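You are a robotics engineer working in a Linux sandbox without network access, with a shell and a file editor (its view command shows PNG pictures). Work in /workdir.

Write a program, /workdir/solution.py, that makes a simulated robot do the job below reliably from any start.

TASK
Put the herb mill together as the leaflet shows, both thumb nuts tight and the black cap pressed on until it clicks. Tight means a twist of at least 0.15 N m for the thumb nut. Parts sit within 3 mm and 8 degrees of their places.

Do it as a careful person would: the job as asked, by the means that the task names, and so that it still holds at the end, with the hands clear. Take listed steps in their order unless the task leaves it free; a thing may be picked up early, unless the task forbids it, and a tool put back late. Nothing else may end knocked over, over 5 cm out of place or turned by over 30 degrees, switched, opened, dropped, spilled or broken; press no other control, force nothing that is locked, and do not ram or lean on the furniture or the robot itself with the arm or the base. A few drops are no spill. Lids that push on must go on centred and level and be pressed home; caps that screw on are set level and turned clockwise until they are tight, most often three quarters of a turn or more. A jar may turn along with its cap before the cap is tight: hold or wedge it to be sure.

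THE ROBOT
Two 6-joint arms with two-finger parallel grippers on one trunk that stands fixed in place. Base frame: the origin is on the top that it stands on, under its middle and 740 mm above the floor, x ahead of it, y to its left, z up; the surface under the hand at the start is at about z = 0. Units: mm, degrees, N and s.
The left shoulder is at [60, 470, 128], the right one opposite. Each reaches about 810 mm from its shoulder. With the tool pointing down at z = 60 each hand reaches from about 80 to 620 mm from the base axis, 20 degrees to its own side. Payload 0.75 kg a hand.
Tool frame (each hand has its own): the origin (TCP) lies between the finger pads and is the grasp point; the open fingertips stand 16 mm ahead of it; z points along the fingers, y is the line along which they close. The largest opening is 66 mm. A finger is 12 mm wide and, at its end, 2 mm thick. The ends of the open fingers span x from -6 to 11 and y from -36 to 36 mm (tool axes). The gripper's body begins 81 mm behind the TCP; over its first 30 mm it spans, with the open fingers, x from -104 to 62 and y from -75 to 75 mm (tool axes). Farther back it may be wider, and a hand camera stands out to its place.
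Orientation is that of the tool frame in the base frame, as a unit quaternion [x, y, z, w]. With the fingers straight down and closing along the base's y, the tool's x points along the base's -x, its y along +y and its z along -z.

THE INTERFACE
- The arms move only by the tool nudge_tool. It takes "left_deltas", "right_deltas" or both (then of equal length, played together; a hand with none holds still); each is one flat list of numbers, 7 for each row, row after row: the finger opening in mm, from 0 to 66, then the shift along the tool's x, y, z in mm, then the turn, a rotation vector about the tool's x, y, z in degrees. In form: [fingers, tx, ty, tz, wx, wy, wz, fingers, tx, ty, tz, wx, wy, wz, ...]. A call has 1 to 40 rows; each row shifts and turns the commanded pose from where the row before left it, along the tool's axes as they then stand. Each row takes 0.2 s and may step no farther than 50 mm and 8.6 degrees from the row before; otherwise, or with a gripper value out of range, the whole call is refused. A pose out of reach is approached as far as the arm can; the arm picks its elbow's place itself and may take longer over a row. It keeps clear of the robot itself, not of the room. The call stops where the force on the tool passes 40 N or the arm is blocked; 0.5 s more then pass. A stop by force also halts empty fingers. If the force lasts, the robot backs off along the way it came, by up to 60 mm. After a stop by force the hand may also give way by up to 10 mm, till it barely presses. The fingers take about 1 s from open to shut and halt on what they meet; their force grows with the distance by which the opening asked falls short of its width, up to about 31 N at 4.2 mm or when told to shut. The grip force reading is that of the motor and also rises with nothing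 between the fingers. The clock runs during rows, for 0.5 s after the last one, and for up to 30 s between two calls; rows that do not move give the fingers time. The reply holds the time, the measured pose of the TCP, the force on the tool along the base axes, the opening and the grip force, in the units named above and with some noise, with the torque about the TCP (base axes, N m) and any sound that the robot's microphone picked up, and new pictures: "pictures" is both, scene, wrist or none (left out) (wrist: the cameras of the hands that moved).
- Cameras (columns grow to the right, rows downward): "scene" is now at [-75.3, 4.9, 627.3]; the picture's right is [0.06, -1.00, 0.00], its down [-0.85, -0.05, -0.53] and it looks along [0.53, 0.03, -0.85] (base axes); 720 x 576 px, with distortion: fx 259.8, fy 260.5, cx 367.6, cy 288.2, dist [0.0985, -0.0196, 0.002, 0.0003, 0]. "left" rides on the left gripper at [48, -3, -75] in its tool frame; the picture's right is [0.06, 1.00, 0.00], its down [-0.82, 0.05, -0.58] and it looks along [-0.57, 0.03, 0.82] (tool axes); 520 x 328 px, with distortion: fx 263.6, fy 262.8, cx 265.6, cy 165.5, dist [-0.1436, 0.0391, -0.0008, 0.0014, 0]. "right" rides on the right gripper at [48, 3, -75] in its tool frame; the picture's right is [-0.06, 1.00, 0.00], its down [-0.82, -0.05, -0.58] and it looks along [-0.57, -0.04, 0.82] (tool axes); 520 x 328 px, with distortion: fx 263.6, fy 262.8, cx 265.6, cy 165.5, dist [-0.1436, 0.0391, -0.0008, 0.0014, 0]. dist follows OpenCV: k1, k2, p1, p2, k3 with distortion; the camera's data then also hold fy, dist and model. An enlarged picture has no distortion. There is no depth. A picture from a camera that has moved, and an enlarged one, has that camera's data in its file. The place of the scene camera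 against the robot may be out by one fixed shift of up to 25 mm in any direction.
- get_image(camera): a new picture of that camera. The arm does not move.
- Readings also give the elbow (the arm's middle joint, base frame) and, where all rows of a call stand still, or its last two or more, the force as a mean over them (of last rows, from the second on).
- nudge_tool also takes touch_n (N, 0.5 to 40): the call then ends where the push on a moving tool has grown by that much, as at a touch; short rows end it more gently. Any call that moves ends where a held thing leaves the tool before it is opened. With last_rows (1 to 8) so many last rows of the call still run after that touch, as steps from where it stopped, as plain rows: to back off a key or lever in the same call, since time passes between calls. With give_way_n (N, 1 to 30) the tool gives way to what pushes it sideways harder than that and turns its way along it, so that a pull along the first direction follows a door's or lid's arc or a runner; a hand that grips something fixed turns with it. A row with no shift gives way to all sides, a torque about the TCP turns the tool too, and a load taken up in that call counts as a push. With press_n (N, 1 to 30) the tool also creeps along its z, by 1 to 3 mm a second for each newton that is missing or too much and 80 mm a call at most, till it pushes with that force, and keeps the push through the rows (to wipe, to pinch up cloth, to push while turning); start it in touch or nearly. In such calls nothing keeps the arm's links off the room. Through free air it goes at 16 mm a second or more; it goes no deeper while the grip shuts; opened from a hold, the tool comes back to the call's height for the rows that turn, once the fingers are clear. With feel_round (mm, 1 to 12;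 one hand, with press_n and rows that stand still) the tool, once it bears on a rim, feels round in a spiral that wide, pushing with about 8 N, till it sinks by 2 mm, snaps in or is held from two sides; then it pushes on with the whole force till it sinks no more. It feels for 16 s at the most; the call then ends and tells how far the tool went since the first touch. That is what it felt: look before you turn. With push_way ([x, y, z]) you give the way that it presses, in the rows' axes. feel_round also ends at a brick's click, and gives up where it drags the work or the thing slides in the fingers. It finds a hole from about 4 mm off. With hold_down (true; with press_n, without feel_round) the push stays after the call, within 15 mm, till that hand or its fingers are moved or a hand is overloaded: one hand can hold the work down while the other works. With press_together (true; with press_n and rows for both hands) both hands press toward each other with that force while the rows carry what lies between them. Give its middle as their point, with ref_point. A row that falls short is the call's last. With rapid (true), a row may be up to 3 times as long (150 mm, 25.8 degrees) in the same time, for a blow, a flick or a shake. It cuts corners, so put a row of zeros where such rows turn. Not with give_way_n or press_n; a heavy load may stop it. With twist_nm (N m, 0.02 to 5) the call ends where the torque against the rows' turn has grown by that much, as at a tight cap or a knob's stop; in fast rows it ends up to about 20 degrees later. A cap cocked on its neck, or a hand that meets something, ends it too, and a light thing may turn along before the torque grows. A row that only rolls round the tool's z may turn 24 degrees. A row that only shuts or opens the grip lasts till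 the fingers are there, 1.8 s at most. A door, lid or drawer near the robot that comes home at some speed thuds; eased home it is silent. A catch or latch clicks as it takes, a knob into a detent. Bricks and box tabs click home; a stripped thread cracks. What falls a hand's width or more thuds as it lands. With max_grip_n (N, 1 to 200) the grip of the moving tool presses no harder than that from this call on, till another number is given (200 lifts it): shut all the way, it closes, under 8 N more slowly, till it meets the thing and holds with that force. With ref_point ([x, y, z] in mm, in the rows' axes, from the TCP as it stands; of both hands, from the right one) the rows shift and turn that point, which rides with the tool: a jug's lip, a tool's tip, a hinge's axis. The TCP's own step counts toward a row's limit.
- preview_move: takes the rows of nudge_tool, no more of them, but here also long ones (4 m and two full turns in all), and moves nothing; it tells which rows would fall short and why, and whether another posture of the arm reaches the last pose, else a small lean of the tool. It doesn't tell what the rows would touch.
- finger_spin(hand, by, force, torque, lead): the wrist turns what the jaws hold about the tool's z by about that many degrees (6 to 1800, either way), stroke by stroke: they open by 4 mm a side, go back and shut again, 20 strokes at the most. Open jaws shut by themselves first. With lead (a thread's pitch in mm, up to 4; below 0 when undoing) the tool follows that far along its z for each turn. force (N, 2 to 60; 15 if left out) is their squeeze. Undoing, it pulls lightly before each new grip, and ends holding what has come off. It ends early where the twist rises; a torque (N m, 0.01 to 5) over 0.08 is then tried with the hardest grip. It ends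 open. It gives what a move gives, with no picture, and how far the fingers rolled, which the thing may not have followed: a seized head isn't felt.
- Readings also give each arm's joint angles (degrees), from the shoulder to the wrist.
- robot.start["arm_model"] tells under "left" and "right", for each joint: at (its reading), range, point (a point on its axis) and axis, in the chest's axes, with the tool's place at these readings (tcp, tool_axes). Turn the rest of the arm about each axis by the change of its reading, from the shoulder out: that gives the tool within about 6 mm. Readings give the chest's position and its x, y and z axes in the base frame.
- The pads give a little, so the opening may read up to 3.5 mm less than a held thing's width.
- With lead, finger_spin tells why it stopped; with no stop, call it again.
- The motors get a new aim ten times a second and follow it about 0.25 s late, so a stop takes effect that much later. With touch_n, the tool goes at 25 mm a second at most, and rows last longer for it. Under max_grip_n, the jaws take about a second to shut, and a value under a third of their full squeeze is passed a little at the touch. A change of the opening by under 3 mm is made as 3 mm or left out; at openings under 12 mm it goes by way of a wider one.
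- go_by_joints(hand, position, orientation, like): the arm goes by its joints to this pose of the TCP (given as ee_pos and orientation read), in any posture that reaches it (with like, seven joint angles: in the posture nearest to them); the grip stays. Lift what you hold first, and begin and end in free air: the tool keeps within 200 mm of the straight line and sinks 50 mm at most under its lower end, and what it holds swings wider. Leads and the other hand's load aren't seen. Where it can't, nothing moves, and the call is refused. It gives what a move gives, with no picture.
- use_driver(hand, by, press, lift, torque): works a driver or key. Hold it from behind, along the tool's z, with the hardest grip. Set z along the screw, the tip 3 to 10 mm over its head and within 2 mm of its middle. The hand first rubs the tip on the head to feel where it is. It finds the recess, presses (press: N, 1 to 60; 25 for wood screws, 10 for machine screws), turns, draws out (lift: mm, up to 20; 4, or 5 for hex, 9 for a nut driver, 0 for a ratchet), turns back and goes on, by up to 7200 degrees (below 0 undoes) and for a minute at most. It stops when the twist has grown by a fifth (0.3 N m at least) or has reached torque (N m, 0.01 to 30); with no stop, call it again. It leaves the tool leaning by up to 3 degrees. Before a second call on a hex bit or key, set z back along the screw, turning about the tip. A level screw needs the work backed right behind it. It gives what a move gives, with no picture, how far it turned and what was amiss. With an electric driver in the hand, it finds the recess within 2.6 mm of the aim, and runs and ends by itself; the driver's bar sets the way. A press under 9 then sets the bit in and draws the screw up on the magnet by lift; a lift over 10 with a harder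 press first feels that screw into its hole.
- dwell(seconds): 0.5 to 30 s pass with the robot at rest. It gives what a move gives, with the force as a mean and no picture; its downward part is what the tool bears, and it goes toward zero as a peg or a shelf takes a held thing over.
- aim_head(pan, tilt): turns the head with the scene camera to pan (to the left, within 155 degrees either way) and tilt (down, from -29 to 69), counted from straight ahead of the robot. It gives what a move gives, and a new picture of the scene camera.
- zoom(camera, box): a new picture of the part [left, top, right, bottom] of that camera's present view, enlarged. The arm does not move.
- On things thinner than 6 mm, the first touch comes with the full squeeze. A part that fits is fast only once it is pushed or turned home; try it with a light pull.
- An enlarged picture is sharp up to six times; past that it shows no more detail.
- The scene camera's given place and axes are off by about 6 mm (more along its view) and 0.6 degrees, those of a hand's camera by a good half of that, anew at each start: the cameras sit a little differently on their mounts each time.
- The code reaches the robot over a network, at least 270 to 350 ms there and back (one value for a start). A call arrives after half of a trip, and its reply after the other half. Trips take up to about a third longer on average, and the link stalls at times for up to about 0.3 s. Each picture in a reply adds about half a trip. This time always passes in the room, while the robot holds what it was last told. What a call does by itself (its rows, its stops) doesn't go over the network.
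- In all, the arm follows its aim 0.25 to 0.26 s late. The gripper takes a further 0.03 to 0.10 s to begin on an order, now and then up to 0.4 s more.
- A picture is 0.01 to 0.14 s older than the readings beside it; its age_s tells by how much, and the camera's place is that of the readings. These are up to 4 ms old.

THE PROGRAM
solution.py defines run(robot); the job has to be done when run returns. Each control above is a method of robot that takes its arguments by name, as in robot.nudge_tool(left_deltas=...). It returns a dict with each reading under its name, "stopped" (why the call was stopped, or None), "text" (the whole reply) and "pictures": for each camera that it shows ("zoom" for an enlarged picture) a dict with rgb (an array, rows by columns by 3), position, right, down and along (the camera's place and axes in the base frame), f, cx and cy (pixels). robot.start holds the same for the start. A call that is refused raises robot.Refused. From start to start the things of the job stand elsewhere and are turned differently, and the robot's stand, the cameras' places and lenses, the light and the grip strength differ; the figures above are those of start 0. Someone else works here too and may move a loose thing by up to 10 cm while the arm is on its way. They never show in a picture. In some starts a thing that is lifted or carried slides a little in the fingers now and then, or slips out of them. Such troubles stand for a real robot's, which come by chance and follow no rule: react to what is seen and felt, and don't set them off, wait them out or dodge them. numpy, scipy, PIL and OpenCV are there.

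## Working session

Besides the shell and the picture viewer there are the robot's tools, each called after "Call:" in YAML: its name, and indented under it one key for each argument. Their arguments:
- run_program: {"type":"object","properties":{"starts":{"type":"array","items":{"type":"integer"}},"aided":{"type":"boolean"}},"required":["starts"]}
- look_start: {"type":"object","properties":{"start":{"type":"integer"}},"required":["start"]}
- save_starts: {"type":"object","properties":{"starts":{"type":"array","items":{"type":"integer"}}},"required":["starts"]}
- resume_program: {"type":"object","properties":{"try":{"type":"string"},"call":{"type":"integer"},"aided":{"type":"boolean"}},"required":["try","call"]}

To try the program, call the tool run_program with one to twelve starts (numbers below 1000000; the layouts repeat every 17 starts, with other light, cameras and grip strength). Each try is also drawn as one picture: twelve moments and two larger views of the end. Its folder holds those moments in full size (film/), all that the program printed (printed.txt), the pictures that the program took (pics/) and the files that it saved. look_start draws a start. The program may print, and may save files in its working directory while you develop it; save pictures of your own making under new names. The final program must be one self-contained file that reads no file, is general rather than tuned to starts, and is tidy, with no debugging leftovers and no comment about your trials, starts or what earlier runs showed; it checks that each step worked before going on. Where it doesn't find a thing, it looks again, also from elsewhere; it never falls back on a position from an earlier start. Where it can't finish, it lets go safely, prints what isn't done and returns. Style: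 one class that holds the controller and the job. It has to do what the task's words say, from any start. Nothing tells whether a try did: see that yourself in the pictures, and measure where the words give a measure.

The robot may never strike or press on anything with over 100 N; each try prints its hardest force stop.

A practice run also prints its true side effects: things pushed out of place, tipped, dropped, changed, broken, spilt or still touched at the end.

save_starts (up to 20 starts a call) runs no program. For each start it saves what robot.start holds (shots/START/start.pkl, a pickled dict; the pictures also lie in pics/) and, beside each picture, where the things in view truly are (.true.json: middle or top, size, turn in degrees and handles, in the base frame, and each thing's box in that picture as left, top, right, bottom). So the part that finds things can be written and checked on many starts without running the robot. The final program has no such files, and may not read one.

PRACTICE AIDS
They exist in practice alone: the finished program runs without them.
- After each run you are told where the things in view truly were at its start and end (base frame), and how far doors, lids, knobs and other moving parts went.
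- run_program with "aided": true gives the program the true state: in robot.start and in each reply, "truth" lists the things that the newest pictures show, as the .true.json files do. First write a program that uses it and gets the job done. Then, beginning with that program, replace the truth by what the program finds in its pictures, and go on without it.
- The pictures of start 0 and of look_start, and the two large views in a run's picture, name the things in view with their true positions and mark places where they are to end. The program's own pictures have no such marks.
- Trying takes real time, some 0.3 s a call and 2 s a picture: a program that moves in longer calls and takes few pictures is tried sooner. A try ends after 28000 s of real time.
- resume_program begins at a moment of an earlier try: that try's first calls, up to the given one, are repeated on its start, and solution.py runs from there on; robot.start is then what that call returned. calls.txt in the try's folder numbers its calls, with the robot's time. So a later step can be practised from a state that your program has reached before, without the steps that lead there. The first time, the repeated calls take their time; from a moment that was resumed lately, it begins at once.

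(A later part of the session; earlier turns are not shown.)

Call:
run_program:
  starts: [60,61,62,63,64,65,66,67,68,69,70,71]
  aided: true

```text
start 60: the program ran to its end; ended at 1483 s after 622 calls; force stops 0; side effects: none; picture: runs/058_start60/film.png
truly, at the start (base frame, mm): mill box middle [182.0, 72.0, 19.0], turned 136.0 degrees; burr spindle middle [481.0, 117.0, 58.0], turned -7.0 degrees; burr ring middle [343.0, -88.0, 10.0], turned -11.0 degrees; mill hopper middle [428.0, 240.0, 24.0], turned 67.0 degrees; hopper lid middle [282.0, 430.0, 8.0], turned 67.0 degrees; setting collar middle [302.0, -156.0, 5.0], turned -150.0 degrees; crank handle middle [377.0, -223.0, 17.0], turned 105.0 degrees; thumb nut middle [533.0, -254.0, 7.0], turned -128.0 degrees; thumb nut middle [248.0, -91.0, 7.0], turned -111.0 degrees; spindle cap middle [446.0, -295.0, 8.0], turned -7.0 degrees; spindle rest middle [420.0, -130.0, 11.0], turned -90.0 degrees; leaflet middle [639.0, 30.0, 133.0], turned -90.0 degrees
truly, at the end (base frame, mm): mill box middle [335.0, 29.0, 27.0], turned -89.0 degrees; burr spindle middle [350.0, 30.0, 111.0], turned -30.0 degrees; burr ring middle [350.0, 30.0, 78.0], turned -71.0 degrees; mill hopper middle [350.0, 31.0, 100.0], turned 90.0 degrees; hopper lid middle [350.0, 31.0, 132.0], turned 168.0 degrees; setting collar middle [350.0, 31.0, 144.0], turned 147.0 degrees; crank handle middle [349.0, 0.0, 165.0], turned -91.0 degrees; thumb nut middle [350.0, -30.0, 89.0], turned -47.0 degrees; thumb nut middle [350.0, 90.0, 89.0], turned -45.0 degrees; spindle cap middle [350.0, 30.0, 169.0], turned 143.0 degrees
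Attempt 1 to fit the collar failed: the collar slipped out of the fingers.
Attempt 1 to fit the box failed: the box is not home.
The herb mill is put together.

start 61: the program ran to its end; ended at 1430 s after 448 calls; force stops 0; side effects: none; picture: runs/058_start61/film.png
truly, at the start (base frame, mm): mill box middle [162.0, 315.0, 19.0], turned -33.0 degrees; burr spindle middle [446.0, 7.0, 58.0], turned -74.0 degrees; burr ring middle [205.0, 115.0, 10.0], turned -15.0 degrees; mill hopper middle [341.0, 388.0, 24.0], turned 47.0 degrees; hopper lid middle [328.0, 244.0, 8.0], turned 47.0 degrees; setting collar middle [346.0, -62.0, 5.0], turned -18.0 degrees; crank handle middle [225.0, -139.0, 17.0], turned -118.0 degrees; thumb nut middle [249.0, -294.0, 7.0], turned -107.0 degrees; thumb nut middle [228.0, -26.0, 7.0], turned 22.0 degrees; spindle cap middle [306.0, -291.0, 8.0], turned 102.0 degrees; spindle rest middle [420.0, -80.0, 11.0], turned -90.0 degrees; leaflet middle [616.0, 100.0, 133.0], turned -84.0 degrees
truly, at the end (base frame, mm): mill box middle [162.0, 315.0, 19.0], turned -33.0 degrees; burr spindle middle [350.0, 79.0, 113.0], turned -115.0 degrees; burr ring middle [205.0, 115.0, 10.0], turned -15.0 degrees; mill hopper middle [341.0, 388.0, 24.0], turned 47.0 degrees; hopper lid middle [328.0, 244.0, 8.0], turned 47.0 degrees; setting collar middle [346.0, -62.0, 5.0], turned -18.0 degrees; crank handle middle [225.0, -139.0, 17.0], turned -118.0 degrees; thumb nut middle [249.0, -294.0, 7.0], turned -107.0 degrees; thumb nut middle [228.0, -26.0, 7.0], turned 22.0 degrees; spindle cap middle [306.0, -291.0, 8.0], turned 102.0 degrees
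Attempt 1 to fit the spindle failed: the spindle does not sit in its place.
Attempt 2 to fit the spindle failed: the spindle is not where it was.
Attempt 3 to fit the spindle failed: the spindle is nowhere to be seen.
Attempt 4 to fit the spindle failed: the spindle is nowhere to be seen.
Attempt 5 to fit the spindle failed: the spindle is nowhere to be seen.
Giving up: it was not possible to fit the spindle. Parts not fitted: spindle, ring, hopper, first nut, second nut, lid, collar, crank, cap, box.

start 62: the program ran to its end; ended at 1563 s after 624 calls; force stops 0; side effects: none; picture: runs/058_start62/film.png
truly, at the start (base frame, mm): mill box middle [81.0, 263.0, 19.0], turned -24.0 degrees; burr spindle middle [481.0, -277.0, 58.0], turned -125.0 degrees; burr ring middle [323.0, -304.0, 10.0], turned 174.0 degrees; mill hopper middle [381.0, 237.0, 24.0], turned 114.0 degrees; hopper lid middle [153.0, 51.0, 8.0], turned -18.0 degrees; setting collar middle [286.0, -138.0, 5.0], turned -19.0 degrees; crank handle middle [122.0, -268.0, 17.0], turned 14.0 degrees; thumb nut middle [428.0, -197.0, 7.0], turned 71.0 degrees; thumb nut middle [128.0, -69.0, 7.0], turned 122.0 degrees; spindle cap middle [288.0, -86.0, 8.0], turned 97.0 degrees; spindle rest middle [370.0, -130.0, 11.0], turned -90.0 degrees; leaflet middle [569.0, -22.0, 133.0], turned -91.0 degrees
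truly, at the end (base frame, mm): mill box middle [285.0, 30.0, 27.0], turned -91.0 degrees; burr ring middle [300.0, 30.0, 78.0], turned 115.0 degrees; mill hopper middle [300.0, 31.0, 100.0], turned -90.0 degrees; hopper lid middle [301.0, 30.0, 132.0], turned 0.0 degrees; setting collar middle [301.0, 30.0, 144.0], turned -63.0 degrees; crank handle middle [301.0, -1.0, 165.0], turned -90.0 degrees; thumb nut middle [300.0, 90.0, 89.0], turned -108.0 degrees; thumb nut middle [300.0, -30.0, 89.0], turned 139.0 degrees; spindle cap middle [301.0, 30.0, 169.0], turned 67.0 degrees
Attempt 1 to fit the first nut failed: the first nut is not where it was.
The herb mill is put together.

start 63: the program ran to its end; ended at 1415 s after 581 calls; force stops 0; side effects: none; picture: runs/058_start63/film.png
truly, at the start (base frame, mm): mill box middle [247.0, 172.0, 19.0], turned 167.0 degrees; burr spindle middle [150.0, -238.0, 58.0], turned -150.0 degrees; burr ring middle [326.0, -143.0, 10.0], turned -108.0 degrees; mill hopper middle [338.0, 348.0, 24.0], turned 85.0 degrees; hopper lid middle [138.0, 301.0, 8.0], turned 103.0 degrees; setting collar middle [193.0, -57.0, 5.0], turned 152.0 degrees; crank handle middle [226.0, 23.0, 17.0], turned 154.0 degrees; thumb nut middle [247.0, -255.0, 7.0], turned 170.0 degrees; thumb nut middle [292.0, -375.0, 7.0], turned -70.0 degrees; spindle cap middle [305.0, -439.0, 8.0], turned 95.0 degrees; spindle rest middle [420.0, -130.0, 11.0], turned -90.0 degrees; leaflet middle [580.0, 144.0, 133.0], turned -103.0 degrees
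truly, at the end (base frame, mm): mill box middle [335.0, 31.0, 27.0], turned -90.0 degrees; burr ring middle [350.0, 30.0, 78.0], turned -167.0 degrees; mill hopper middle [349.0, 31.0, 100.0], turned -90.0 degrees; hopper lid middle [350.0, 30.0, 132.0], turned -122.0 degrees; setting collar middle [350.0, 30.0, 144.0], turned 78.0 degrees; crank handle middle [350.0, -1.0, 165.0], turned -90.0 degrees; thumb nut middle [350.0, 90.0, 89.0], turned -174.0 degrees; thumb nut middle [350.0, -30.0, 89.0], turned -9.0 degrees; spindle cap middle [350.0, 31.0, 169.0], turned -86.0 degrees
The herb mill is put together.

start 64: the program ran to its end; ended at 1977 s after 1079 calls; force stops 0; side effects: none; picture: runs/058_start64/film.png
truly, at the start (base frame, mm): mill box middle [142.0, 248.0, 19.0], turned 125.0 degrees; burr spindle middle [167.0, -146.0, 58.0], turned 3.0 degrees; burr ring middle [367.0, -191.0, 10.0], turned 40.0 degrees; mill hopper middle [425.0, 236.0, 24.0], turned -103.0 degrees; hopper lid middle [352.0, 399.0, 8.0], turned 116.0 degrees; setting collar middle [354.0, -306.0, 5.0], turned 106.0 degrees; crank handle middle [114.0, -199.0, 17.0], turned -73.0 degrees; thumb nut middle [564.0, -216.0, 7.0], turned 70.0 degrees; thumb nut middle [252.0, -303.0, 7.0], turned -37.0 degrees; spindle cap middle [366.0, -256.0, 8.0], turned 165.0 degrees; spindle rest middle [420.0, -80.0, 11.0], turned -90.0 degrees; leaflet middle [628.0, 156.0, 133.0], turned -95.0 degrees
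truly, at the end (base frame, mm): mill box middle [142.0, 248.0, 19.0], turned 125.0 degrees; burr spindle middle [350.0, 80.0, 111.0], turned -108.0 degrees; burr ring middle [350.0, 80.0, 78.0], turned 10.0 degrees; mill hopper middle [350.0, 79.0, 100.0], turned -89.0 degrees; hopper lid middle [352.0, 399.0, 8.0], turned 116.0 degrees; setting collar middle [354.0, -306.0, 5.0], turned 106.0 degrees; crank handle middle [114.0, -199.0, 17.0], turned -73.0 degrees; thumb nut middle [564.0, -216.0, 7.0], turned 70.0 degrees; thumb nut middle [350.0, 140.0, 89.0], turned -71.0 degrees; spindle cap middle [366.0, -256.0, 8.0], turned 165.0 degrees
Attempt 1 to fit the first nut failed: the first nut slipped out of the fingers.
Attempt 2 to fit the first nut failed: the first nut does not sit level on its stud.
Attempt 3 to fit the first nut failed: the first nut does not sit level on its stud.
Attempt 4 to fit the first nut failed: the first nut does not sit level on its stud.
Attempt 5 to fit the first nut failed: the first nut does not get tight.
Attempt 6 to fit the first nut failed: the first nut does not get tight.
Attempt 7 to fit the first nut failed: the first nut does not get tight.
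Attempt 8 to fit the first nut failed: the first nut does not get tight.
Attempt 9 to fit the first nut failed: the first nut does not get tight.
Giving up: it was not possible to fit the first nut. Parts not fitted: first nut, second nut, lid, collar, crank, cap, box.

start 65: the program ran to its end; ended at 1357 s after 563 calls; force stops 0; side effects: none; picture: runs/058_start65/film.png
truly, at the start (base frame, mm): mill box middle [151.0, -43.0, 19.0], turned 178.0 degrees; burr spindle middle [240.0, 88.0, 66.0], turned -167.0 degrees; burr ring middle [167.0, 87.0, 10.0], turned -8.0 degrees; mill hopper middle [422.0, 387.0, 24.0], turned 0.0 degrees; hopper lid middle [242.0, 266.0, 8.0], turned 166.0 degrees; setting collar middle [371.0, -165.0, 5.0], turned -102.0 degrees; crank handle middle [263.0, -215.0, 17.0], turned 126.0 degrees; thumb nut middle [144.0, -195.0, 7.0], turned -74.0 degrees; thumb nut middle [389.0, -249.0, 7.0], turned -19.0 degrees; spindle cap middle [106.0, -273.0, 8.0], turned -151.0 degrees; spindle rest middle [370.0, -80.0, 11.0], turned -90.0 degrees; leaflet middle [592.0, 71.0, 133.0], turned -91.0 degrees
truly, at the end (base frame, mm): mill box middle [285.0, 80.0, 27.0], turned -89.0 degrees; mill hopper middle [299.0, 80.0, 100.0], turned 90.0 degrees; hopper lid middle [300.0, 80.0, 132.0], turned -89.0 degrees; setting collar middle [300.0, 80.0, 144.0], turned -130.0 degrees; crank handle middle [300.0, 49.0, 165.0], turned -91.0 degrees; thumb nut middle [300.0, 140.0, 89.0], turned -142.0 degrees; thumb nut middle [300.0, 20.0, 89.0], turned 10.0 degrees; spindle cap middle [300.0, 80.0, 169.0], turned 74.0 degrees
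Attempt 1 to fit the first nut failed: the first nut is not where it was.
The herb mill is put together.

start 66: the program ran to its end; ended at 1461 s after 583 calls; force stops 0; side effects: none; picture: runs/058_start66/film.png
truly, at the start (base frame, mm): mill box middle [491.0, 318.0, 19.0], turned -94.0 degrees; burr spindle middle [367.0, -211.0, 58.0], turned 91.0 degrees; burr ring middle [325.0, -76.0, 10.0], turned -141.0 degrees; mill hopper middle [459.0, 424.0, 24.0], turned 19.0 degrees; hopper lid middle [243.0, 425.0, 8.0], turned -2.0 degrees; setting collar middle [326.0, -354.0, 5.0], turned 63.0 degrees; crank handle middle [290.0, -241.0, 17.0], turned 167.0 degrees; thumb nut middle [292.0, -142.0, 7.0], turned 42.0 degrees; thumb nut middle [224.0, -335.0, 7.0], turned 119.0 degrees; spindle cap middle [239.0, 111.0, 8.0], turned -24.0 degrees; spindle rest middle [420.0, -80.0, 11.0], turned -90.0 degrees; leaflet middle [609.0, 6.0, 133.0], turned -93.0 degrees
truly, at the end (base frame, mm): mill box middle [335.0, 79.0, 27.0], turned -89.0 degrees; burr ring middle [350.0, 80.0, 78.0], turned -122.0 degrees; mill hopper middle [350.0, 80.0, 100.0], turned 90.0 degrees; hopper lid middle [350.0, 81.0, 132.0], turned 103.0 degrees; setting collar middle [350.0, 81.0, 144.0], turned -117.0 degrees; crank handle middle [350.0, 50.0, 165.0], turned -90.0 degrees; thumb nut middle [350.0, 20.0, 89.0], turned -12.0 degrees; thumb nut middle [350.0, 140.0, 89.0], turned 24.0 degrees; spindle cap middle [350.0, 81.0, 169.0], turned -25.0 degrees
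Attempt 1 to fit the ring failed: the ring is not where it was.
Attempt 1 to fit the box failed: the box is not home.
The herb mill is put together.

start 67: the program ran to its end; ended at 1415 s after 590 calls; force stops 0; side effects: none; picture: runs/058_start67/film.png
truly, at the start (base frame, mm): mill box middle [454.0, 177.0, 19.0], turned -85.0 degrees; burr spindle middle [495.0, -78.0, 58.0], turned -96.0 degrees; burr ring middle [305.0, 177.0, 10.0], turned 86.0 degrees; mill hopper middle [401.0, 292.0, 24.0], turned -18.0 degrees; hopper lid middle [295.0, 464.0, 8.0], turned 100.0 degrees; setting collar middle [332.0, -240.0, 5.0], turned -134.0 degrees; crank handle middle [471.0, 48.0, 17.0], turned -82.0 degrees; thumb nut middle [484.0, -197.0, 7.0], turned 6.0 degrees; thumb nut middle [435.0, -55.0, 7.0], turned 101.0 degrees; spindle cap middle [230.0, -10.0, 8.0], turned -139.0 degrees
truly, at the end (base frame, mm): mill box middle [336.0, 31.0, 27.0], turned -90.0 degrees; burr ring middle [349.0, 30.0, 78.0], turned 176.0 degrees; mill hopper middle [350.0, 31.0, 100.0], turned 90.0 degrees; hopper lid middle [351.0, 31.0, 132.0], turned -170.0 degrees; setting collar middle [350.0, 31.0, 144.0], turned 166.0 degrees; crank handle middle [353.0, 0.0, 165.0], turned -86.0 degrees; thumb nut middle [350.0, -30.0, 89.0], turned 65.0 degrees; thumb nut middle [350.0, 90.0, 89.0], turned 105.0 degrees; spindle cap middle [350.0, 31.0, 169.0], turned -134.0 degrees
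Attempt 1 to fit the box failed: the box is not where it was.
The herb mill is put together.

start 68: the program ran to its end; ended at 1539 s after 640 calls; force stops 0; side effects: none; picture: runs/058_start68/film.png
truly, at the start (base frame, mm): mill box middle [182.0, 183.0, 19.0], turned 138.0 degrees; burr spindle middle [199.0, 79.0, 58.0], turned 59.0 degrees; burr ring middle [225.0, -64.0, 10.0], turned 167.0 degrees; mill hopper middle [428.0, 297.0, 24.0], turned 131.0 degrees; hopper lid middle [268.0, 396.0, 8.0], turned 68.0 degrees; setting collar middle [192.0, -374.0, 5.0], turned 9.0 degrees; crank handle middle [208.0, -218.0, 17.0], turned 106.0 degrees; thumb nut middle [453.0, -339.0, 7.0], turned -11.0 degrees; thumb nut middle [443.0, -225.0, 7.0], turned -4.0 degrees; spindle cap middle [443.0, -42.0, 8.0], turned 48.0 degrees; spindle rest middle [420.0, -130.0, 11.0], turned -90.0 degrees; leaflet middle [627.0, 26.0, 133.0], turned -90.0 degrees
truly, at the end (base frame, mm): mill box middle [336.0, 30.0, 27.0], turned -90.0 degrees; burr ring middle [350.0, 30.0, 78.0], turned 57.0 degrees; mill hopper middle [350.0, 30.0, 100.0], turned 90.0 degrees; hopper lid middle [351.0, 29.0, 132.0], turned 168.0 degrees; setting collar middle [351.0, 29.0, 144.0], turned -177.0 degrees; crank handle middle [350.0, -2.0, 165.0], turned -93.0 degrees; thumb nut middle [350.0, -30.0, 89.0], turned 58.0 degrees; thumb nut middle [350.0, 90.0, 89.0], turned 12.0 degrees; spindle cap middle [351.0, 29.0, 169.0], turned 31.0 degrees
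Attempt 1 to fit the ring failed: the ring is not where it was.
Attempt 1 to fit the collar failed: the collar slipped out of the fingers.
The herb mill is put together.

start 69: the program ran to its end; ended at 1525 s after 635 calls; force stops 0; side effects: none; picture: runs/058_start69/film.png
truly, at the start (base frame, mm): mill box middle [135.0, 283.0, 19.0], turned -82.0 degrees; burr spindle middle [440.0, -6.0, 58.0], turned -59.0 degrees; burr ring middle [227.0, 189.0, 10.0], turned -55.0 degrees; mill hopper middle [385.0, 460.0, 24.0], turned 76.0 degrees; hopper lid middle [215.0, 396.0, 8.0], turned 151.0 degrees; setting collar middle [226.0, 59.0, 5.0], turned -54.0 degrees; crank handle middle [455.0, 146.0, 17.0], turned 160.0 degrees; thumb nut middle [244.0, -325.0, 7.0], turned 44.0 degrees; thumb nut middle [498.0, -4.0, 7.0], turned 121.0 degrees; spindle cap middle [300.0, -346.0, 8.0], turned 53.0 degrees
truly, at the end (base frame, mm): mill box middle [335.0, 80.0, 27.0], turned -90.0 degrees; burr spindle middle [350.0, 80.0, 111.0], turned -89.0 degrees; mill hopper middle [350.0, 80.0, 100.0], turned -91.0 degrees; hopper lid middle [350.0, 80.0, 132.0], turned -90.0 degrees; setting collar middle [350.0, 80.0, 144.0], turned -54.0 degrees; crank handle middle [351.0, 49.0, 165.0], turned -89.0 degrees; thumb nut middle [350.0, 140.0, 89.0], turned -64.0 degrees; thumb nut middle [350.0, 20.0, 89.0], turned -9.0 degrees; spindle cap middle [350.0, 80.0, 169.0], turned -174.0 degrees
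The herb mill is put together.

start 70: the program ran to its end; ended at 1499 s after 592 calls; force stops 0; side effects: none; picture: runs/058_start70/film.png
truly, at the start (base frame, mm): mill box middle [350.0, 251.0, 19.0], turned -70.0 degrees; burr spindle middle [343.0, 167.0, 58.0], turned -142.0 degrees; burr ring middle [359.0, -283.0, 10.0], turned -108.0 degrees; mill hopper middle [559.0, 344.0, 24.0], turned 126.0 degrees; hopper lid middle [239.0, 402.0, 8.0], turned 176.0 degrees; setting collar middle [261.0, -264.0, 5.0], turned -103.0 degrees; crank handle middle [417.0, -465.0, 17.0], turned 43.0 degrees; thumb nut middle [403.0, -392.0, 7.0], turned -158.0 degrees; thumb nut middle [184.0, -57.0, 7.0], turned 16.0 degrees; spindle cap middle [226.0, -25.0, 8.0], turned -159.0 degrees; spindle rest middle [420.0, -130.0, 11.0], turned -90.0 degrees; leaflet middle [600.0, 7.0, 133.0], turned -80.0 degrees
truly, at the end (base frame, mm): mill box middle [336.0, 30.0, 27.0], turned -90.0 degrees; burr spindle middle [350.0, 30.0, 111.0], turned -89.0 degrees; burr ring middle [350.0, 30.0, 78.0], turned -166.0 degrees; mill hopper middle [350.0, 30.0, 100.0], turned 90.0 degrees; hopper lid middle [351.0, 29.0, 132.0], turned -74.0 degrees; setting collar middle [351.0, 30.0, 144.0], turned -171.0 degrees; crank handle middle [352.0, -1.0, 165.0], turned -89.0 degrees; thumb nut middle [350.0, -30.0, 89.0], turned -82.0 degrees; thumb nut middle [350.0, 90.0, 89.0], turned -41.0 degrees; spindle cap middle [351.0, 29.0, 169.0], turned -162.0 degrees
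Attempt 1 to fit the box failed: the box is not where it was.
The herb mill is put together.

start 71: the program ran to its end; ended at 1379 s after 570 calls; force stops 0; side effects: none; picture: runs/058_start71/film.png
truly, at the start (base frame, mm): mill box middle [208.0, 121.0, 19.0], turned 71.0 degrees; burr spindle middle [486.0, -112.0, 58.0], turned 164.0 degrees; burr ring middle [338.0, -116.0, 10.0], turned -105.0 degrees; mill hopper middle [463.0, 61.0, 24.0], turned 86.0 degrees; hopper lid middle [312.0, 251.0, 8.0], turned 37.0 degrees; setting collar middle [436.0, -292.0, 5.0], turned 113.0 degrees; crank handle middle [336.0, -243.0, 17.0], turned 114.0 degrees; thumb nut middle [273.0, -197.0, 7.0], turned 85.0 degrees; thumb nut middle [248.0, -64.0, 7.0], turned -82.0 degrees; spindle cap middle [224.0, -22.0, 8.0], turned 61.0 degrees; spindle rest middle [420.0, -130.0, 11.0], turned -90.0 degrees; leaflet middle [631.0, -1.0, 133.0], turned -88.0 degrees
truly, at the end (base frame, mm): mill box middle [336.0, 31.0, 27.0], turned -90.0 degrees; burr ring middle [350.0, 30.0, 78.0], turned -163.0 degrees; mill hopper middle [350.0, 31.0, 100.0], turned 90.0 degrees; hopper lid middle [350.0, 31.0, 132.0], turned 109.0 degrees; setting collar middle [350.0, 31.0, 144.0], turned -97.0 degrees; crank handle middle [350.0, 1.0, 165.0], turned -90.0 degrees; thumb nut middle [350.0, -30.0, 89.0], turned 131.0 degrees; thumb nut middle [350.0, 90.0, 89.0], turned -95.0 degrees; spindle cap middle [350.0, 32.0, 169.0], turned 63.0 degrees
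The herb mill is put together.
```

```bash
cd /workdir/runs; grep -n "" 058_start61/log.txt | cut -c1-220 | sed -n 1,70p
```

```text
1:missing [] [array([-8.23,  6.02, -0.59,  0.36, -0.2 ,  0.26, -1.  , -1.63,  1.73, -0.47,  0.21, -2.85, -0.01,  0.12, -0.13]), array([-5.58,  3.03, -1.42, -0.64, -0.24,  0.65,  1.65, -0.88, -1.76, -0.99, -0.05,  0.06,  
2:=== checkpoint ready call 48 clock 130.8 cpu 37
3:PLAN spindle left cost 0.5 lean 24 to [ 0.  0. 53.] w 9.6 [array([50., 39., 65., -2., 53.,  5.]), array([ 46.,  17.,  92.,  21.,  57., -54.])]
4: #51 inspect spindle q 0.82/1.00 [ 96.2 -72.7   0.2] t0.1 y-45.0 | true [ 96. -73.   0.] t0 y-74
5: #53 inspect spindle q 0.75/1.00 [ 96.1 -72.7  -0.1] t0.2 y-45.0 | true [ 96. -73.   0.] t0 y-74
6: #57 settle t149 tool [ 96.3 -73.   66.2] F [-1.1  1.   0.5] Mz 0.03 w 23.5 lag [-0.1 -0.6 -0.3 -0.  -0.2 -0.2]
7: #60 regard spindle q 0.41/1.00 [ 94.7 -72.2  23.3] t0.4 y-45.3 | true [ 94. -72.   3.] t1 y-72
8: #60 regard spindle q 0.53/0.99 [106.9 -84.4  18.6] t14.5 y-45.2 | true [ 94. -72.   3.] t1 y-72
9: #62 orient q 0.70 [-0.14  0.47  0.01  0.12 -0.07  0.13]
10: #63 bring t162 [-1.7 -2.4 78.6] t0.7 y-90.3 F [ 0.6 -3.5  9.9] Mz 0.08 w 9.2 lag [-0.4 -0.2  0.5 -0.5 -0.2 -0.1]
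11: #64 orient q 0.73 [ 0.18 -0.4  -0.06  0.   -0.07  0.04]
12: #65 regard spindle q 0.50/0.99 [-1.7 -2.3 79. ] t0.7 y-90.3 | true [-1.  4. 62.] t16 y-118
13: #65 regard spindle q 0.57/1.00 [-2.4 -5.7 73.1] t4.9 y-90.3 | true [-1.  4. 62.] t16 y-118
14: #72 settle t172 [ 1.4  0.5 72.4] t0.6 y-90.5 F [-1.9  1.1  0.8] Mz 0.06 w 9.2 lag [-0.2 -0.3 -0.7 -0.   0.1  0. ]
15: #73 descend t175 [ 1.8 -0.6 72. ] t0.6 y-90.5 F [-2.3  1.   8.9] Mz -0.08 w 9.2 lag [-0.3  0.5 -0.1 -0.   0.1 -0. ]
16:  #74 nudge_tool the left tool went since the first touch: [5.8, -4.1, -7.2] | stopped in row 4 (left hand): it sank and bears again, or is held from two sides; the commanded pose is now the measured one
17: #75 bear t185 [ 6.4 -3.7 64.7] t1.3 y-90.8 F [-2.4  3.6 -2.8] Mz 0.01 w 9.2 lag [-0.3 -1.2 -0.5 -0.3 -0.1 -0.1]
18: #76 bring t188 [ 4.5 -3.1 64.4] t2.1 y-90.3 F [ 5.  -6.4  9. ] Mz -0.16 w 9.2 lag [ 0.  -0.1  0.3  0.3  0.7  0.4]
19: #78 bear t192 [ 4.9  8.2 66. ] t1.0 y-89.2 F [-1.2  2.1 -2.2] Mz 0.04 w 8.8 lag [-0.1 -1.2 -0.4 -0.2 -0.3 -0. ]
20: #80 bear t198 [ 5.5 -2.5 63.9] t1.5 y-90.6 F [-1.5  1.  -1.8] Mz -0.01 w 9.2 lag [-0.3 -1.2 -0.5 -0.1 -0.1 -0.1]
21: #83 let_go t204 tool [  6.    3.9 185.8] F [ 0.  -0.1 -1.9] Mz -0.01 w 23.1 lag [-0.1 -1.6 -1.4 -0.1  0.3  0.3]
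22: #84 orient q 0.77 [ 0.12  0.2   0.56 -0.04  0.06 -0.08]
23: #84 confirm spindle q 0.29/1.00 [ 0.2  0.1 52.4] t0.8 y-90.0 | true [ 0. -1. 53.] t18 y-115
24:PRINT Attempt 1 to fit the spindle failed: the spindle does not sit in its place.
25:=== checkpoint trouble84 call 84 clock 204.0 cpu 41
26: #86 let_go t210 tool [  9.   10.8 232.5] F [-5.4  5.1 -3.2] Mz -0.02 w 23.1 lag [-0.1 -0.8 -0.4  0.  -0.5  0.4]
27: #94 orient q 0.84 [ 0.03 -0.32 -0.25  0.02 -0.01  0.02]
28: #94 search_mill spindle q 0.28/1.00 [-0.1  3.4 58.8] t1.0 y-0.0 | true [ 0. -1. 53.] t18 y-115
29: #94 search_mill spindle q 0.27/1.00 [ 3.1  3.5 54.4] t0.8 y0.0 | true [ 0. -1. 53.] t18 y-115
30: #94 search_mill spindle q 0.28/1.00 [ 1.7  3.5 56.1] t0.9 y0.0 | true [ 0. -1. 53.] t18 y-115
31: #97 FOUND spindle by hand q 0.74/0.47 [-1.4 -6.7 67.1] t1.0 y0.0 | true [ 0. -1. 53.] t18 y-115
32:STOCK {'hopper': '[ -9.2 306.6   0. ] t0.1 y47.0', 'box': '[-187.7  234.2    0. ] t0.1 y56.5', 'lid': '[-22.3 163.5   0. ] t0.0 y-0.0', 'spindle rest': '[  69.1 -160.     0. ] t0.1 y-0.3', 'crank': '[-110.9 -192.     
33:=== checkpoint stock97 call 97 clock 234.9 cpu 55
34:PLAN spindle left cost 0.3 lean 24 to [ 0.  0. 53.] w 9.6 [array([ 47.,  16.,  90.,  20.,  58., -53.]), array([ 59.,  17.,  92., -19.,  57.,  52.])]
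35: #101 inspect spindle q 0.45/1.00 [-8.   7.8 67.7] t1.2 y-90.0 | true [ 0. -1. 53.] t18 y-115
36:PRINT Attempt 2 to fit the spindle failed: the spindle is not where it was.
37:=== checkpoint trouble101 call 101 clock 250.0 cpu 57
38: #109 orient q 0.84 [ 0.01 -0.32 -0.24  0.02 -0.01  0.02]
39: #109 search_mill spindle q 0.29/1.00 [-0.2  3.4 58.7] t0.6 y0.0 | true [ 0. -1. 53.] t18 y-115
40: #109 search_mill spindle q 0.29/1.00 [ 3.1  3.4 54.4] t0.7 y0.0 | true [ 0. -1. 53.] t18 y-115
41: #109 search_mill spindle q 0.28/1.00 [-3.5  3.5 62.7] t1.3 y0.0 | true [ 0. -1. 53.] t18 y-115
42:STOCK {'hopper': '[ -9.2 306.5   0. ] t0.2 y47.0', 'box': '[-187.7  234.2    0. ] t0.1 y56.5', 'lid': '[-22.3 163.5   0. ] t0.1 y-0.0', 'spindle rest': '[  69.1 -160.     0. ] t0.2 y-0.3', 'crank': '[-110.9 -192.     
43:=== checkpoint stock214 call 214 clock 617.7 cpu 145
44:PRINT Attempt 3 to fit the spindle failed: the spindle is nowhere to be seen.
45:=== checkpoint trouble214 call 214 clock 617.7 cpu 145
46: #222 orient q 0.84 [ 0.03 -0.34 -0.23  0.02 -0.01  0.02]
47: #222 search_mill spindle q 0.28/1.00 [-0.1  3.3 58.7] t0.6 y-0.0 | true [ 0. -1. 53.] t18 y-115
48: #222 search_mill spindle q 0.29/1.00 [ 3.1  3.6 54.4] t0.9 y0.0 | true [ 0. -1. 53.] t18 y-115
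49: #222 search_mill spindle q 0.31/1.00 [-3.2  2.8 63.3] t1.9 y0.0 | true [ 0. -1. 53.] t18 y-115
50:STOCK {'hopper': '[ -9.2 306.5   0. ] t0.2 y47.0', 'box': '[-187.7  234.1    0. ] t0.2 y56.5', 'lid': '[-22.3 163.5   0. ] t0.1 y-0.0', 'spindle rest': '[  69.2 -160.     0. ] t0.2 y-0.3', 'crank': '[-110.9 -192.     
51:=== checkpoint stock329 call 329 clock 1016.6 cpu 232
52:PRINT Attempt 4 to fit the spindle failed: the spindle is nowhere to be seen.
53:=== checkpoint trouble329 call 329 clock 1016.6 cpu 232
54: #337 orient q 0.84 [ 0.04 -0.33 -0.26  0.02 -0.01  0.02]
55: #337 search_mill spindle q 0.27/1.00 [-0.1  3.4 58.6] t0.5 y0.0 | true [ 0. -1. 53.] t18 y-115
56: #337 search_mill spindle q 0.27/1.00 [ 3.1  3.4 54.4] t0.7 y0.0 | true [ 0. -1. 53.] t18 y-115
57: #337 search_mill spindle q 0.29/1.00 [-3.4  3.3 62.8] t1.2 y0.0 | true [ 0. -1. 53.] t18 y-115
58:STOCK {'hopper': '[ -9.2 306.5   0. ] t0.2 y47.0', 'box': '[-187.8  234.     0. ] t0.3 y56.5', 'lid': '[-22.3 163.5   0. ] t0.1 y-0.0', 'spindle rest': '[  69.2 -160.     0. ] t0.2 y-0.3', 'crank': '[-110.9 -192.     
59:=== checkpoint stock446 call 446 clock 1419.2 cpu 311
60:PRINT Attempt 5 to fit the spindle failed: the spindle is nowhere to be seen.
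61:PRINT Giving up: it was not possible to fit the spindle. Parts not fitted: spindle, ring, hopper, first nut, second nut, lid, collar, crank, cap, box.
62:END [('mill box', [162.0, 315.0, 19.0], -33.0, 0), ('burr spindle', [350.0, 79.0, 113.0], -115.0, 18), ('burr ring', [205.0, 115.0, 10.0], -15.0, 0), ('mill hopper', [341.0, 388.0, 24.0], 47.0, 0), ('hopper lid', [328
```

```bash
cd /workdir/runs; grep -E "twist|PRINT|PLAN|straddle nut" 058_start64/log.txt | cut -c1-170 | awk 'NR<=75'
```

```text
PLAN spindle right cost 1.7 lean 32 to [ 0.  0. 53.] w 9.6 [array([  56.,   13.,  112.,   27.,   73., -122.]), array([64., 38., 61., -7., 52.,  7.])]
PLAN ring right cost 2.7 lean 40 to [ 0.  0. 68.] w 46 [array([  26.,   26.,  104.,   40.,   66., -118.]), array([ 56.,  37.,  70.,  27.,  46., -49.])]
PLAN hopper left cost 0.9 lean 16 to [ 0.  0. 76.] w 20.6 [array([25., 19., 99., 18., 59., 93.]), array([ 49.,  18.,  85.,  11.,  65., 135.])]
PLAN first nut right cost 4.9 lean 8 to [-112. -110.    0.] w 23.2 [array([ 43.,   3., 131.,  -6.,  57.,   1.]), array([ 66.,  31.,  86.,   4.,  63., 109.])]
PLAN first nut left cost 3.8 lean 0 to [ 0. 60. 82.] w 23.2 [array([70., 42., 65., -0., 73., -4.]), array([ 49.,  19.,  88.,  -0.,  73., -41.])]
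PRINT Attempt 1 to fit the first nut failed: the first nut slipped out of the fingers.
PLAN first nut left cost 5.3 lean 0 to [ 0. 60. 82.] w 23.2 [array([ 66.,  40.,  69.,   0.,  70., -69.]), array([ 49.,  19.,  88.,  -0.,  73., -41.])]
 #235 straddle nut q 0.58/1.00 [-0.2 60.6 87.5] t0.1 y-90.0 | true [ 0. 60. 82.] t180 y6
 #242 straddle nut q 0.58/1.00 [ 0.1 60.7 86.7] t0.7 y-90.0 | true [ 0. 60. 82.] t180 y4
 #249 straddle nut q 0.58/1.00 [-0.2 60.4 86.2] t0.5 y-90.0 | true [ 0. 60. 82.] t180 y25
 #255 straddle nut q 0.53/1.00 [-0.4 60.1 86.2] t0.6 y-90.0 | true [ 0. 60. 82.] t180 y-32
PRINT Attempt 2 to fit the first nut failed: the first nut does not sit level on its stud.
PLAN first nut left cost 7.1 lean 0 to [ 0. 60. 82.] w 23.2 [array([ 50.,  18.,  88.,  -1.,  74., -40.]), array([ 49.,  19.,  88.,  -0.,  73., -41.])]
 #287 straddle nut q 0.54/1.00 [-0.1 59.6 88.6] t0.7 y-90.0 | true [ 0. 60. 82.] t180 y-56
PRINT Attempt 3 to fit the first nut failed: the first nut does not sit level on its stud.
 #305 straddle nut q 0.58/1.00 [ 0.  59.5 82.2] t0.3 y-90.0 | true [ 0. 60. 82.] t180 y-56
 #309 straddle nut q 0.60/1.00 [ 0.2 59.6 82.7] t0.2 y-90.0 | true [ 0. 60. 82.] t180 y-56
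 #312 twist Mz 0.09 lag -0.40 grip 21.7 
 #314 straddle nut q 0.59/1.00 [ 0.  59.4 83. ] t0.3 y-90.0 | true [ 1. 60. 82.] t180 y-79
 #317 twist Mz 0.06 lag -0.19 grip 22.5 
 #319 straddle nut q 0.56/1.00 [-0.6 60.4 82.4] t0.7 y-90.0 | true [ 0. 60. 82.] t180 y-103
 #324 twist Mz 0.03 lag -0.68 grip 22.2 
 #326 straddle nut q 0.53/1.00 [-0.  60.2 81.7] t0.3 y-90.0 | true [ 1. 60. 82.] t180 y-126
PRINT Attempt 4 to fit the first nut failed: the first nut does not sit level on its stud.
 #346 straddle nut q 0.61/1.00 [ 0.1 59.3 81.3] t0.9 y-90.0 | true [ 1. 60. 82.] t180 y-126
 #350 straddle nut q 0.76/1.00 [-0.  60.3 80.5] t0.3 y-90.0 | true [ 1. 60. 82.] t180 y-126
 #355 twist Mz 0.08 lag -0.68 grip 21.9 
 #357 straddle nut q 0.74/1.00 [-0.7 60.8 79. ] t0.9 y-90.0 | true [-1. 60. 82.] t180 y-149
 #364 twist Mz 0.08 lag -0.60 grip 21.5 
 #366 straddle nut q 0.72/1.00 [ 0.  59.9 78.7] t0.3 y-90.0 | true [ 0. 59. 82.] t180 y-171
 #369 twist Mz 0.05 lag -0.14 grip 21.8 
 #371 straddle nut q 0.68/1.00 [ 0.1 60.2 78.2] t0.4 y-90.0 | true [ 1. 60. 82.] t180 y167
 #374 twist Mz 0.10 lag -0.50 grip 21.8 
 #376 straddle nut q 0.75/1.00 [-0.6 60.5 78. ] t0.9 y-90.0 | true [ 0. 60. 82.] t180 y144
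 #379 twist Mz 0.07 lag -0.34 grip 22.3 
 #381 straddle nut q 0.68/1.00 [-0.4 59.8 78.3] t0.3 y-90.0 | true [ 0. 59. 82.] t180 y121
 #384 twist Mz 0.03 lag -0.56 grip 22.0 
 #386 straddle nut q 0.69/1.00 [ 0.  59.8 78.3] t0.1 y-90.0 | true [ 0. 60. 82.] t180 y97
 #389 twist Mz 0.06 lag -0.82 grip 21.9 
 #391 straddle nut q 0.73/1.00 [-0.1 60.  78.2] t0.3 y-90.0 | true [ 0. 60. 82.] t180 y71
 #395 twist Mz 0.08 lag -0.19 grip 22.5 
 #397 straddle nut q 0.71/1.00 [-0.8 60.2 78.3] t0.7 y-90.0 | true [-1. 60. 82.] t180 y47
 #401 twist Mz 0.09 lag -0.50 grip 21.5 
 #403 straddle nut q 0.77/1.00 [-0.2 60.6 78. ] t0.8 y-90.0 | true [ 0. 61. 82.] t180 y24
 #406 twist Mz 0.07 lag -0.44 grip 22.8 
 #408 straddle nut q 0.71/1.00 [ 0.1 60.4 78. ] t0.7 y-90.0 | true [ 1. 60. 82.] t180 y1
 #413 twist Mz 0.09 lag -0.39 grip 22.5 
 #415 straddle nut q 0.68/1.00 [-0.4 60.1 78. ] t0.6 y-90.0 | true [ 0. 60. 82.] t180 y-24
 #418 twist Mz 0.08 lag -0.72 grip 22.3 
 #420 straddle nut q 0.76/1.00 [-0.3 60.1 78. ] t0.4 y-90.0 | true [ 0. 60. 82.] t180 y-48
 #423 twist Mz 0.04 lag -0.20 grip 21.5 
 #425 straddle nut q 0.68/1.00 [-0.  59.8 78.2] t0.2 y-90.0 | true [ 0. 60. 82.] t180 y-71
 #430 twist Mz 0.03 lag -0.52 grip 22.1 
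 #432 straddle nut q 0.67/1.00 [ 0.2 59.8 78.2] t0.3 y-90.0 | true [ 1. 60. 82.] t180 y-94
 #435 twist Mz 0.09 lag -0.52 grip 21.9 
 #437 straddle nut q 0.72/1.00 [ 0.1 59.7 78.3] t0.3 y-90.0 | true [ 0. 59. 82.] t180 y-118
 #440 twist Mz 0.09 lag -0.70 grip 22.1 
 #442 straddle nut q 0.72/1.00 [ 0.  60.2 78.1] t0.5 y-90.0 | true [ 0. 60. 82.] t180 y-140
 #446 twist Mz 0.05 lag -0.69 grip 22.0 
 #448 straddle nut q 0.71/1.00 [ 0.1 60.2 78.1] t0.6 y-90.0 | true [ 0. 60. 82.] t180 y-164
 #451 twist Mz 0.08 lag -0.54 grip 21.9 
 #453 straddle nut q 0.71/1.00 [-0.3 59.7 78.3] t0.4 y-90.0 | true [ 0. 59. 82.] t180 y173
 #456 twist Mz 0.08 lag -0.35 grip 22.3 
 #458 straddle nut q 0.76/1.00 [-0.6 60.1 78.4] t0.7 y-90.0 | true [ 0. 60. 82.] t180 y148
 #461 twist Mz 0.07 lag -0.67 grip 21.9 
 #463 straddle nut q 0.71/1.00 [ 0.1 60.  78.4] t0.5 y-90.0 | true [ 1. 60. 82.] t180 y125
 #466 twist Mz 0.08 lag -0.70 grip 22.0 
 #468 straddle nut q 0.71/1.00 [ 0.3 60.2 78.3] t0.4 y-90.0 | true [ 1. 60. 82.] t180 y101
 #475 twist Mz 0.10 lag -0.48 grip 22.2 
 #477 straddle nut q 0.72/1.00 [-0.2 60.2 78.2] t0.4 y-90.0 | true [ 0. 60. 82.] t180 y78
 #480 twist Mz 0.06 lag 0.05 grip 21.6 
 #482 straddle nut q 0.68/1.00 [-0.8 60.2 78.2] t0.7 y-90.0 | true [-1. 60. 82.] t180 y54
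 #485 twist Mz 0.06 lag -0.22 grip 21.6 
PRINT Attempt 5 to fit the first nut failed: the first nut does not get tight.
 #504 straddle nut q 0.71/1.00 [ 0.4 60.3 78.1] t0.7 y-90.0 | true [ 1. 60. 82.] t180 y31
```

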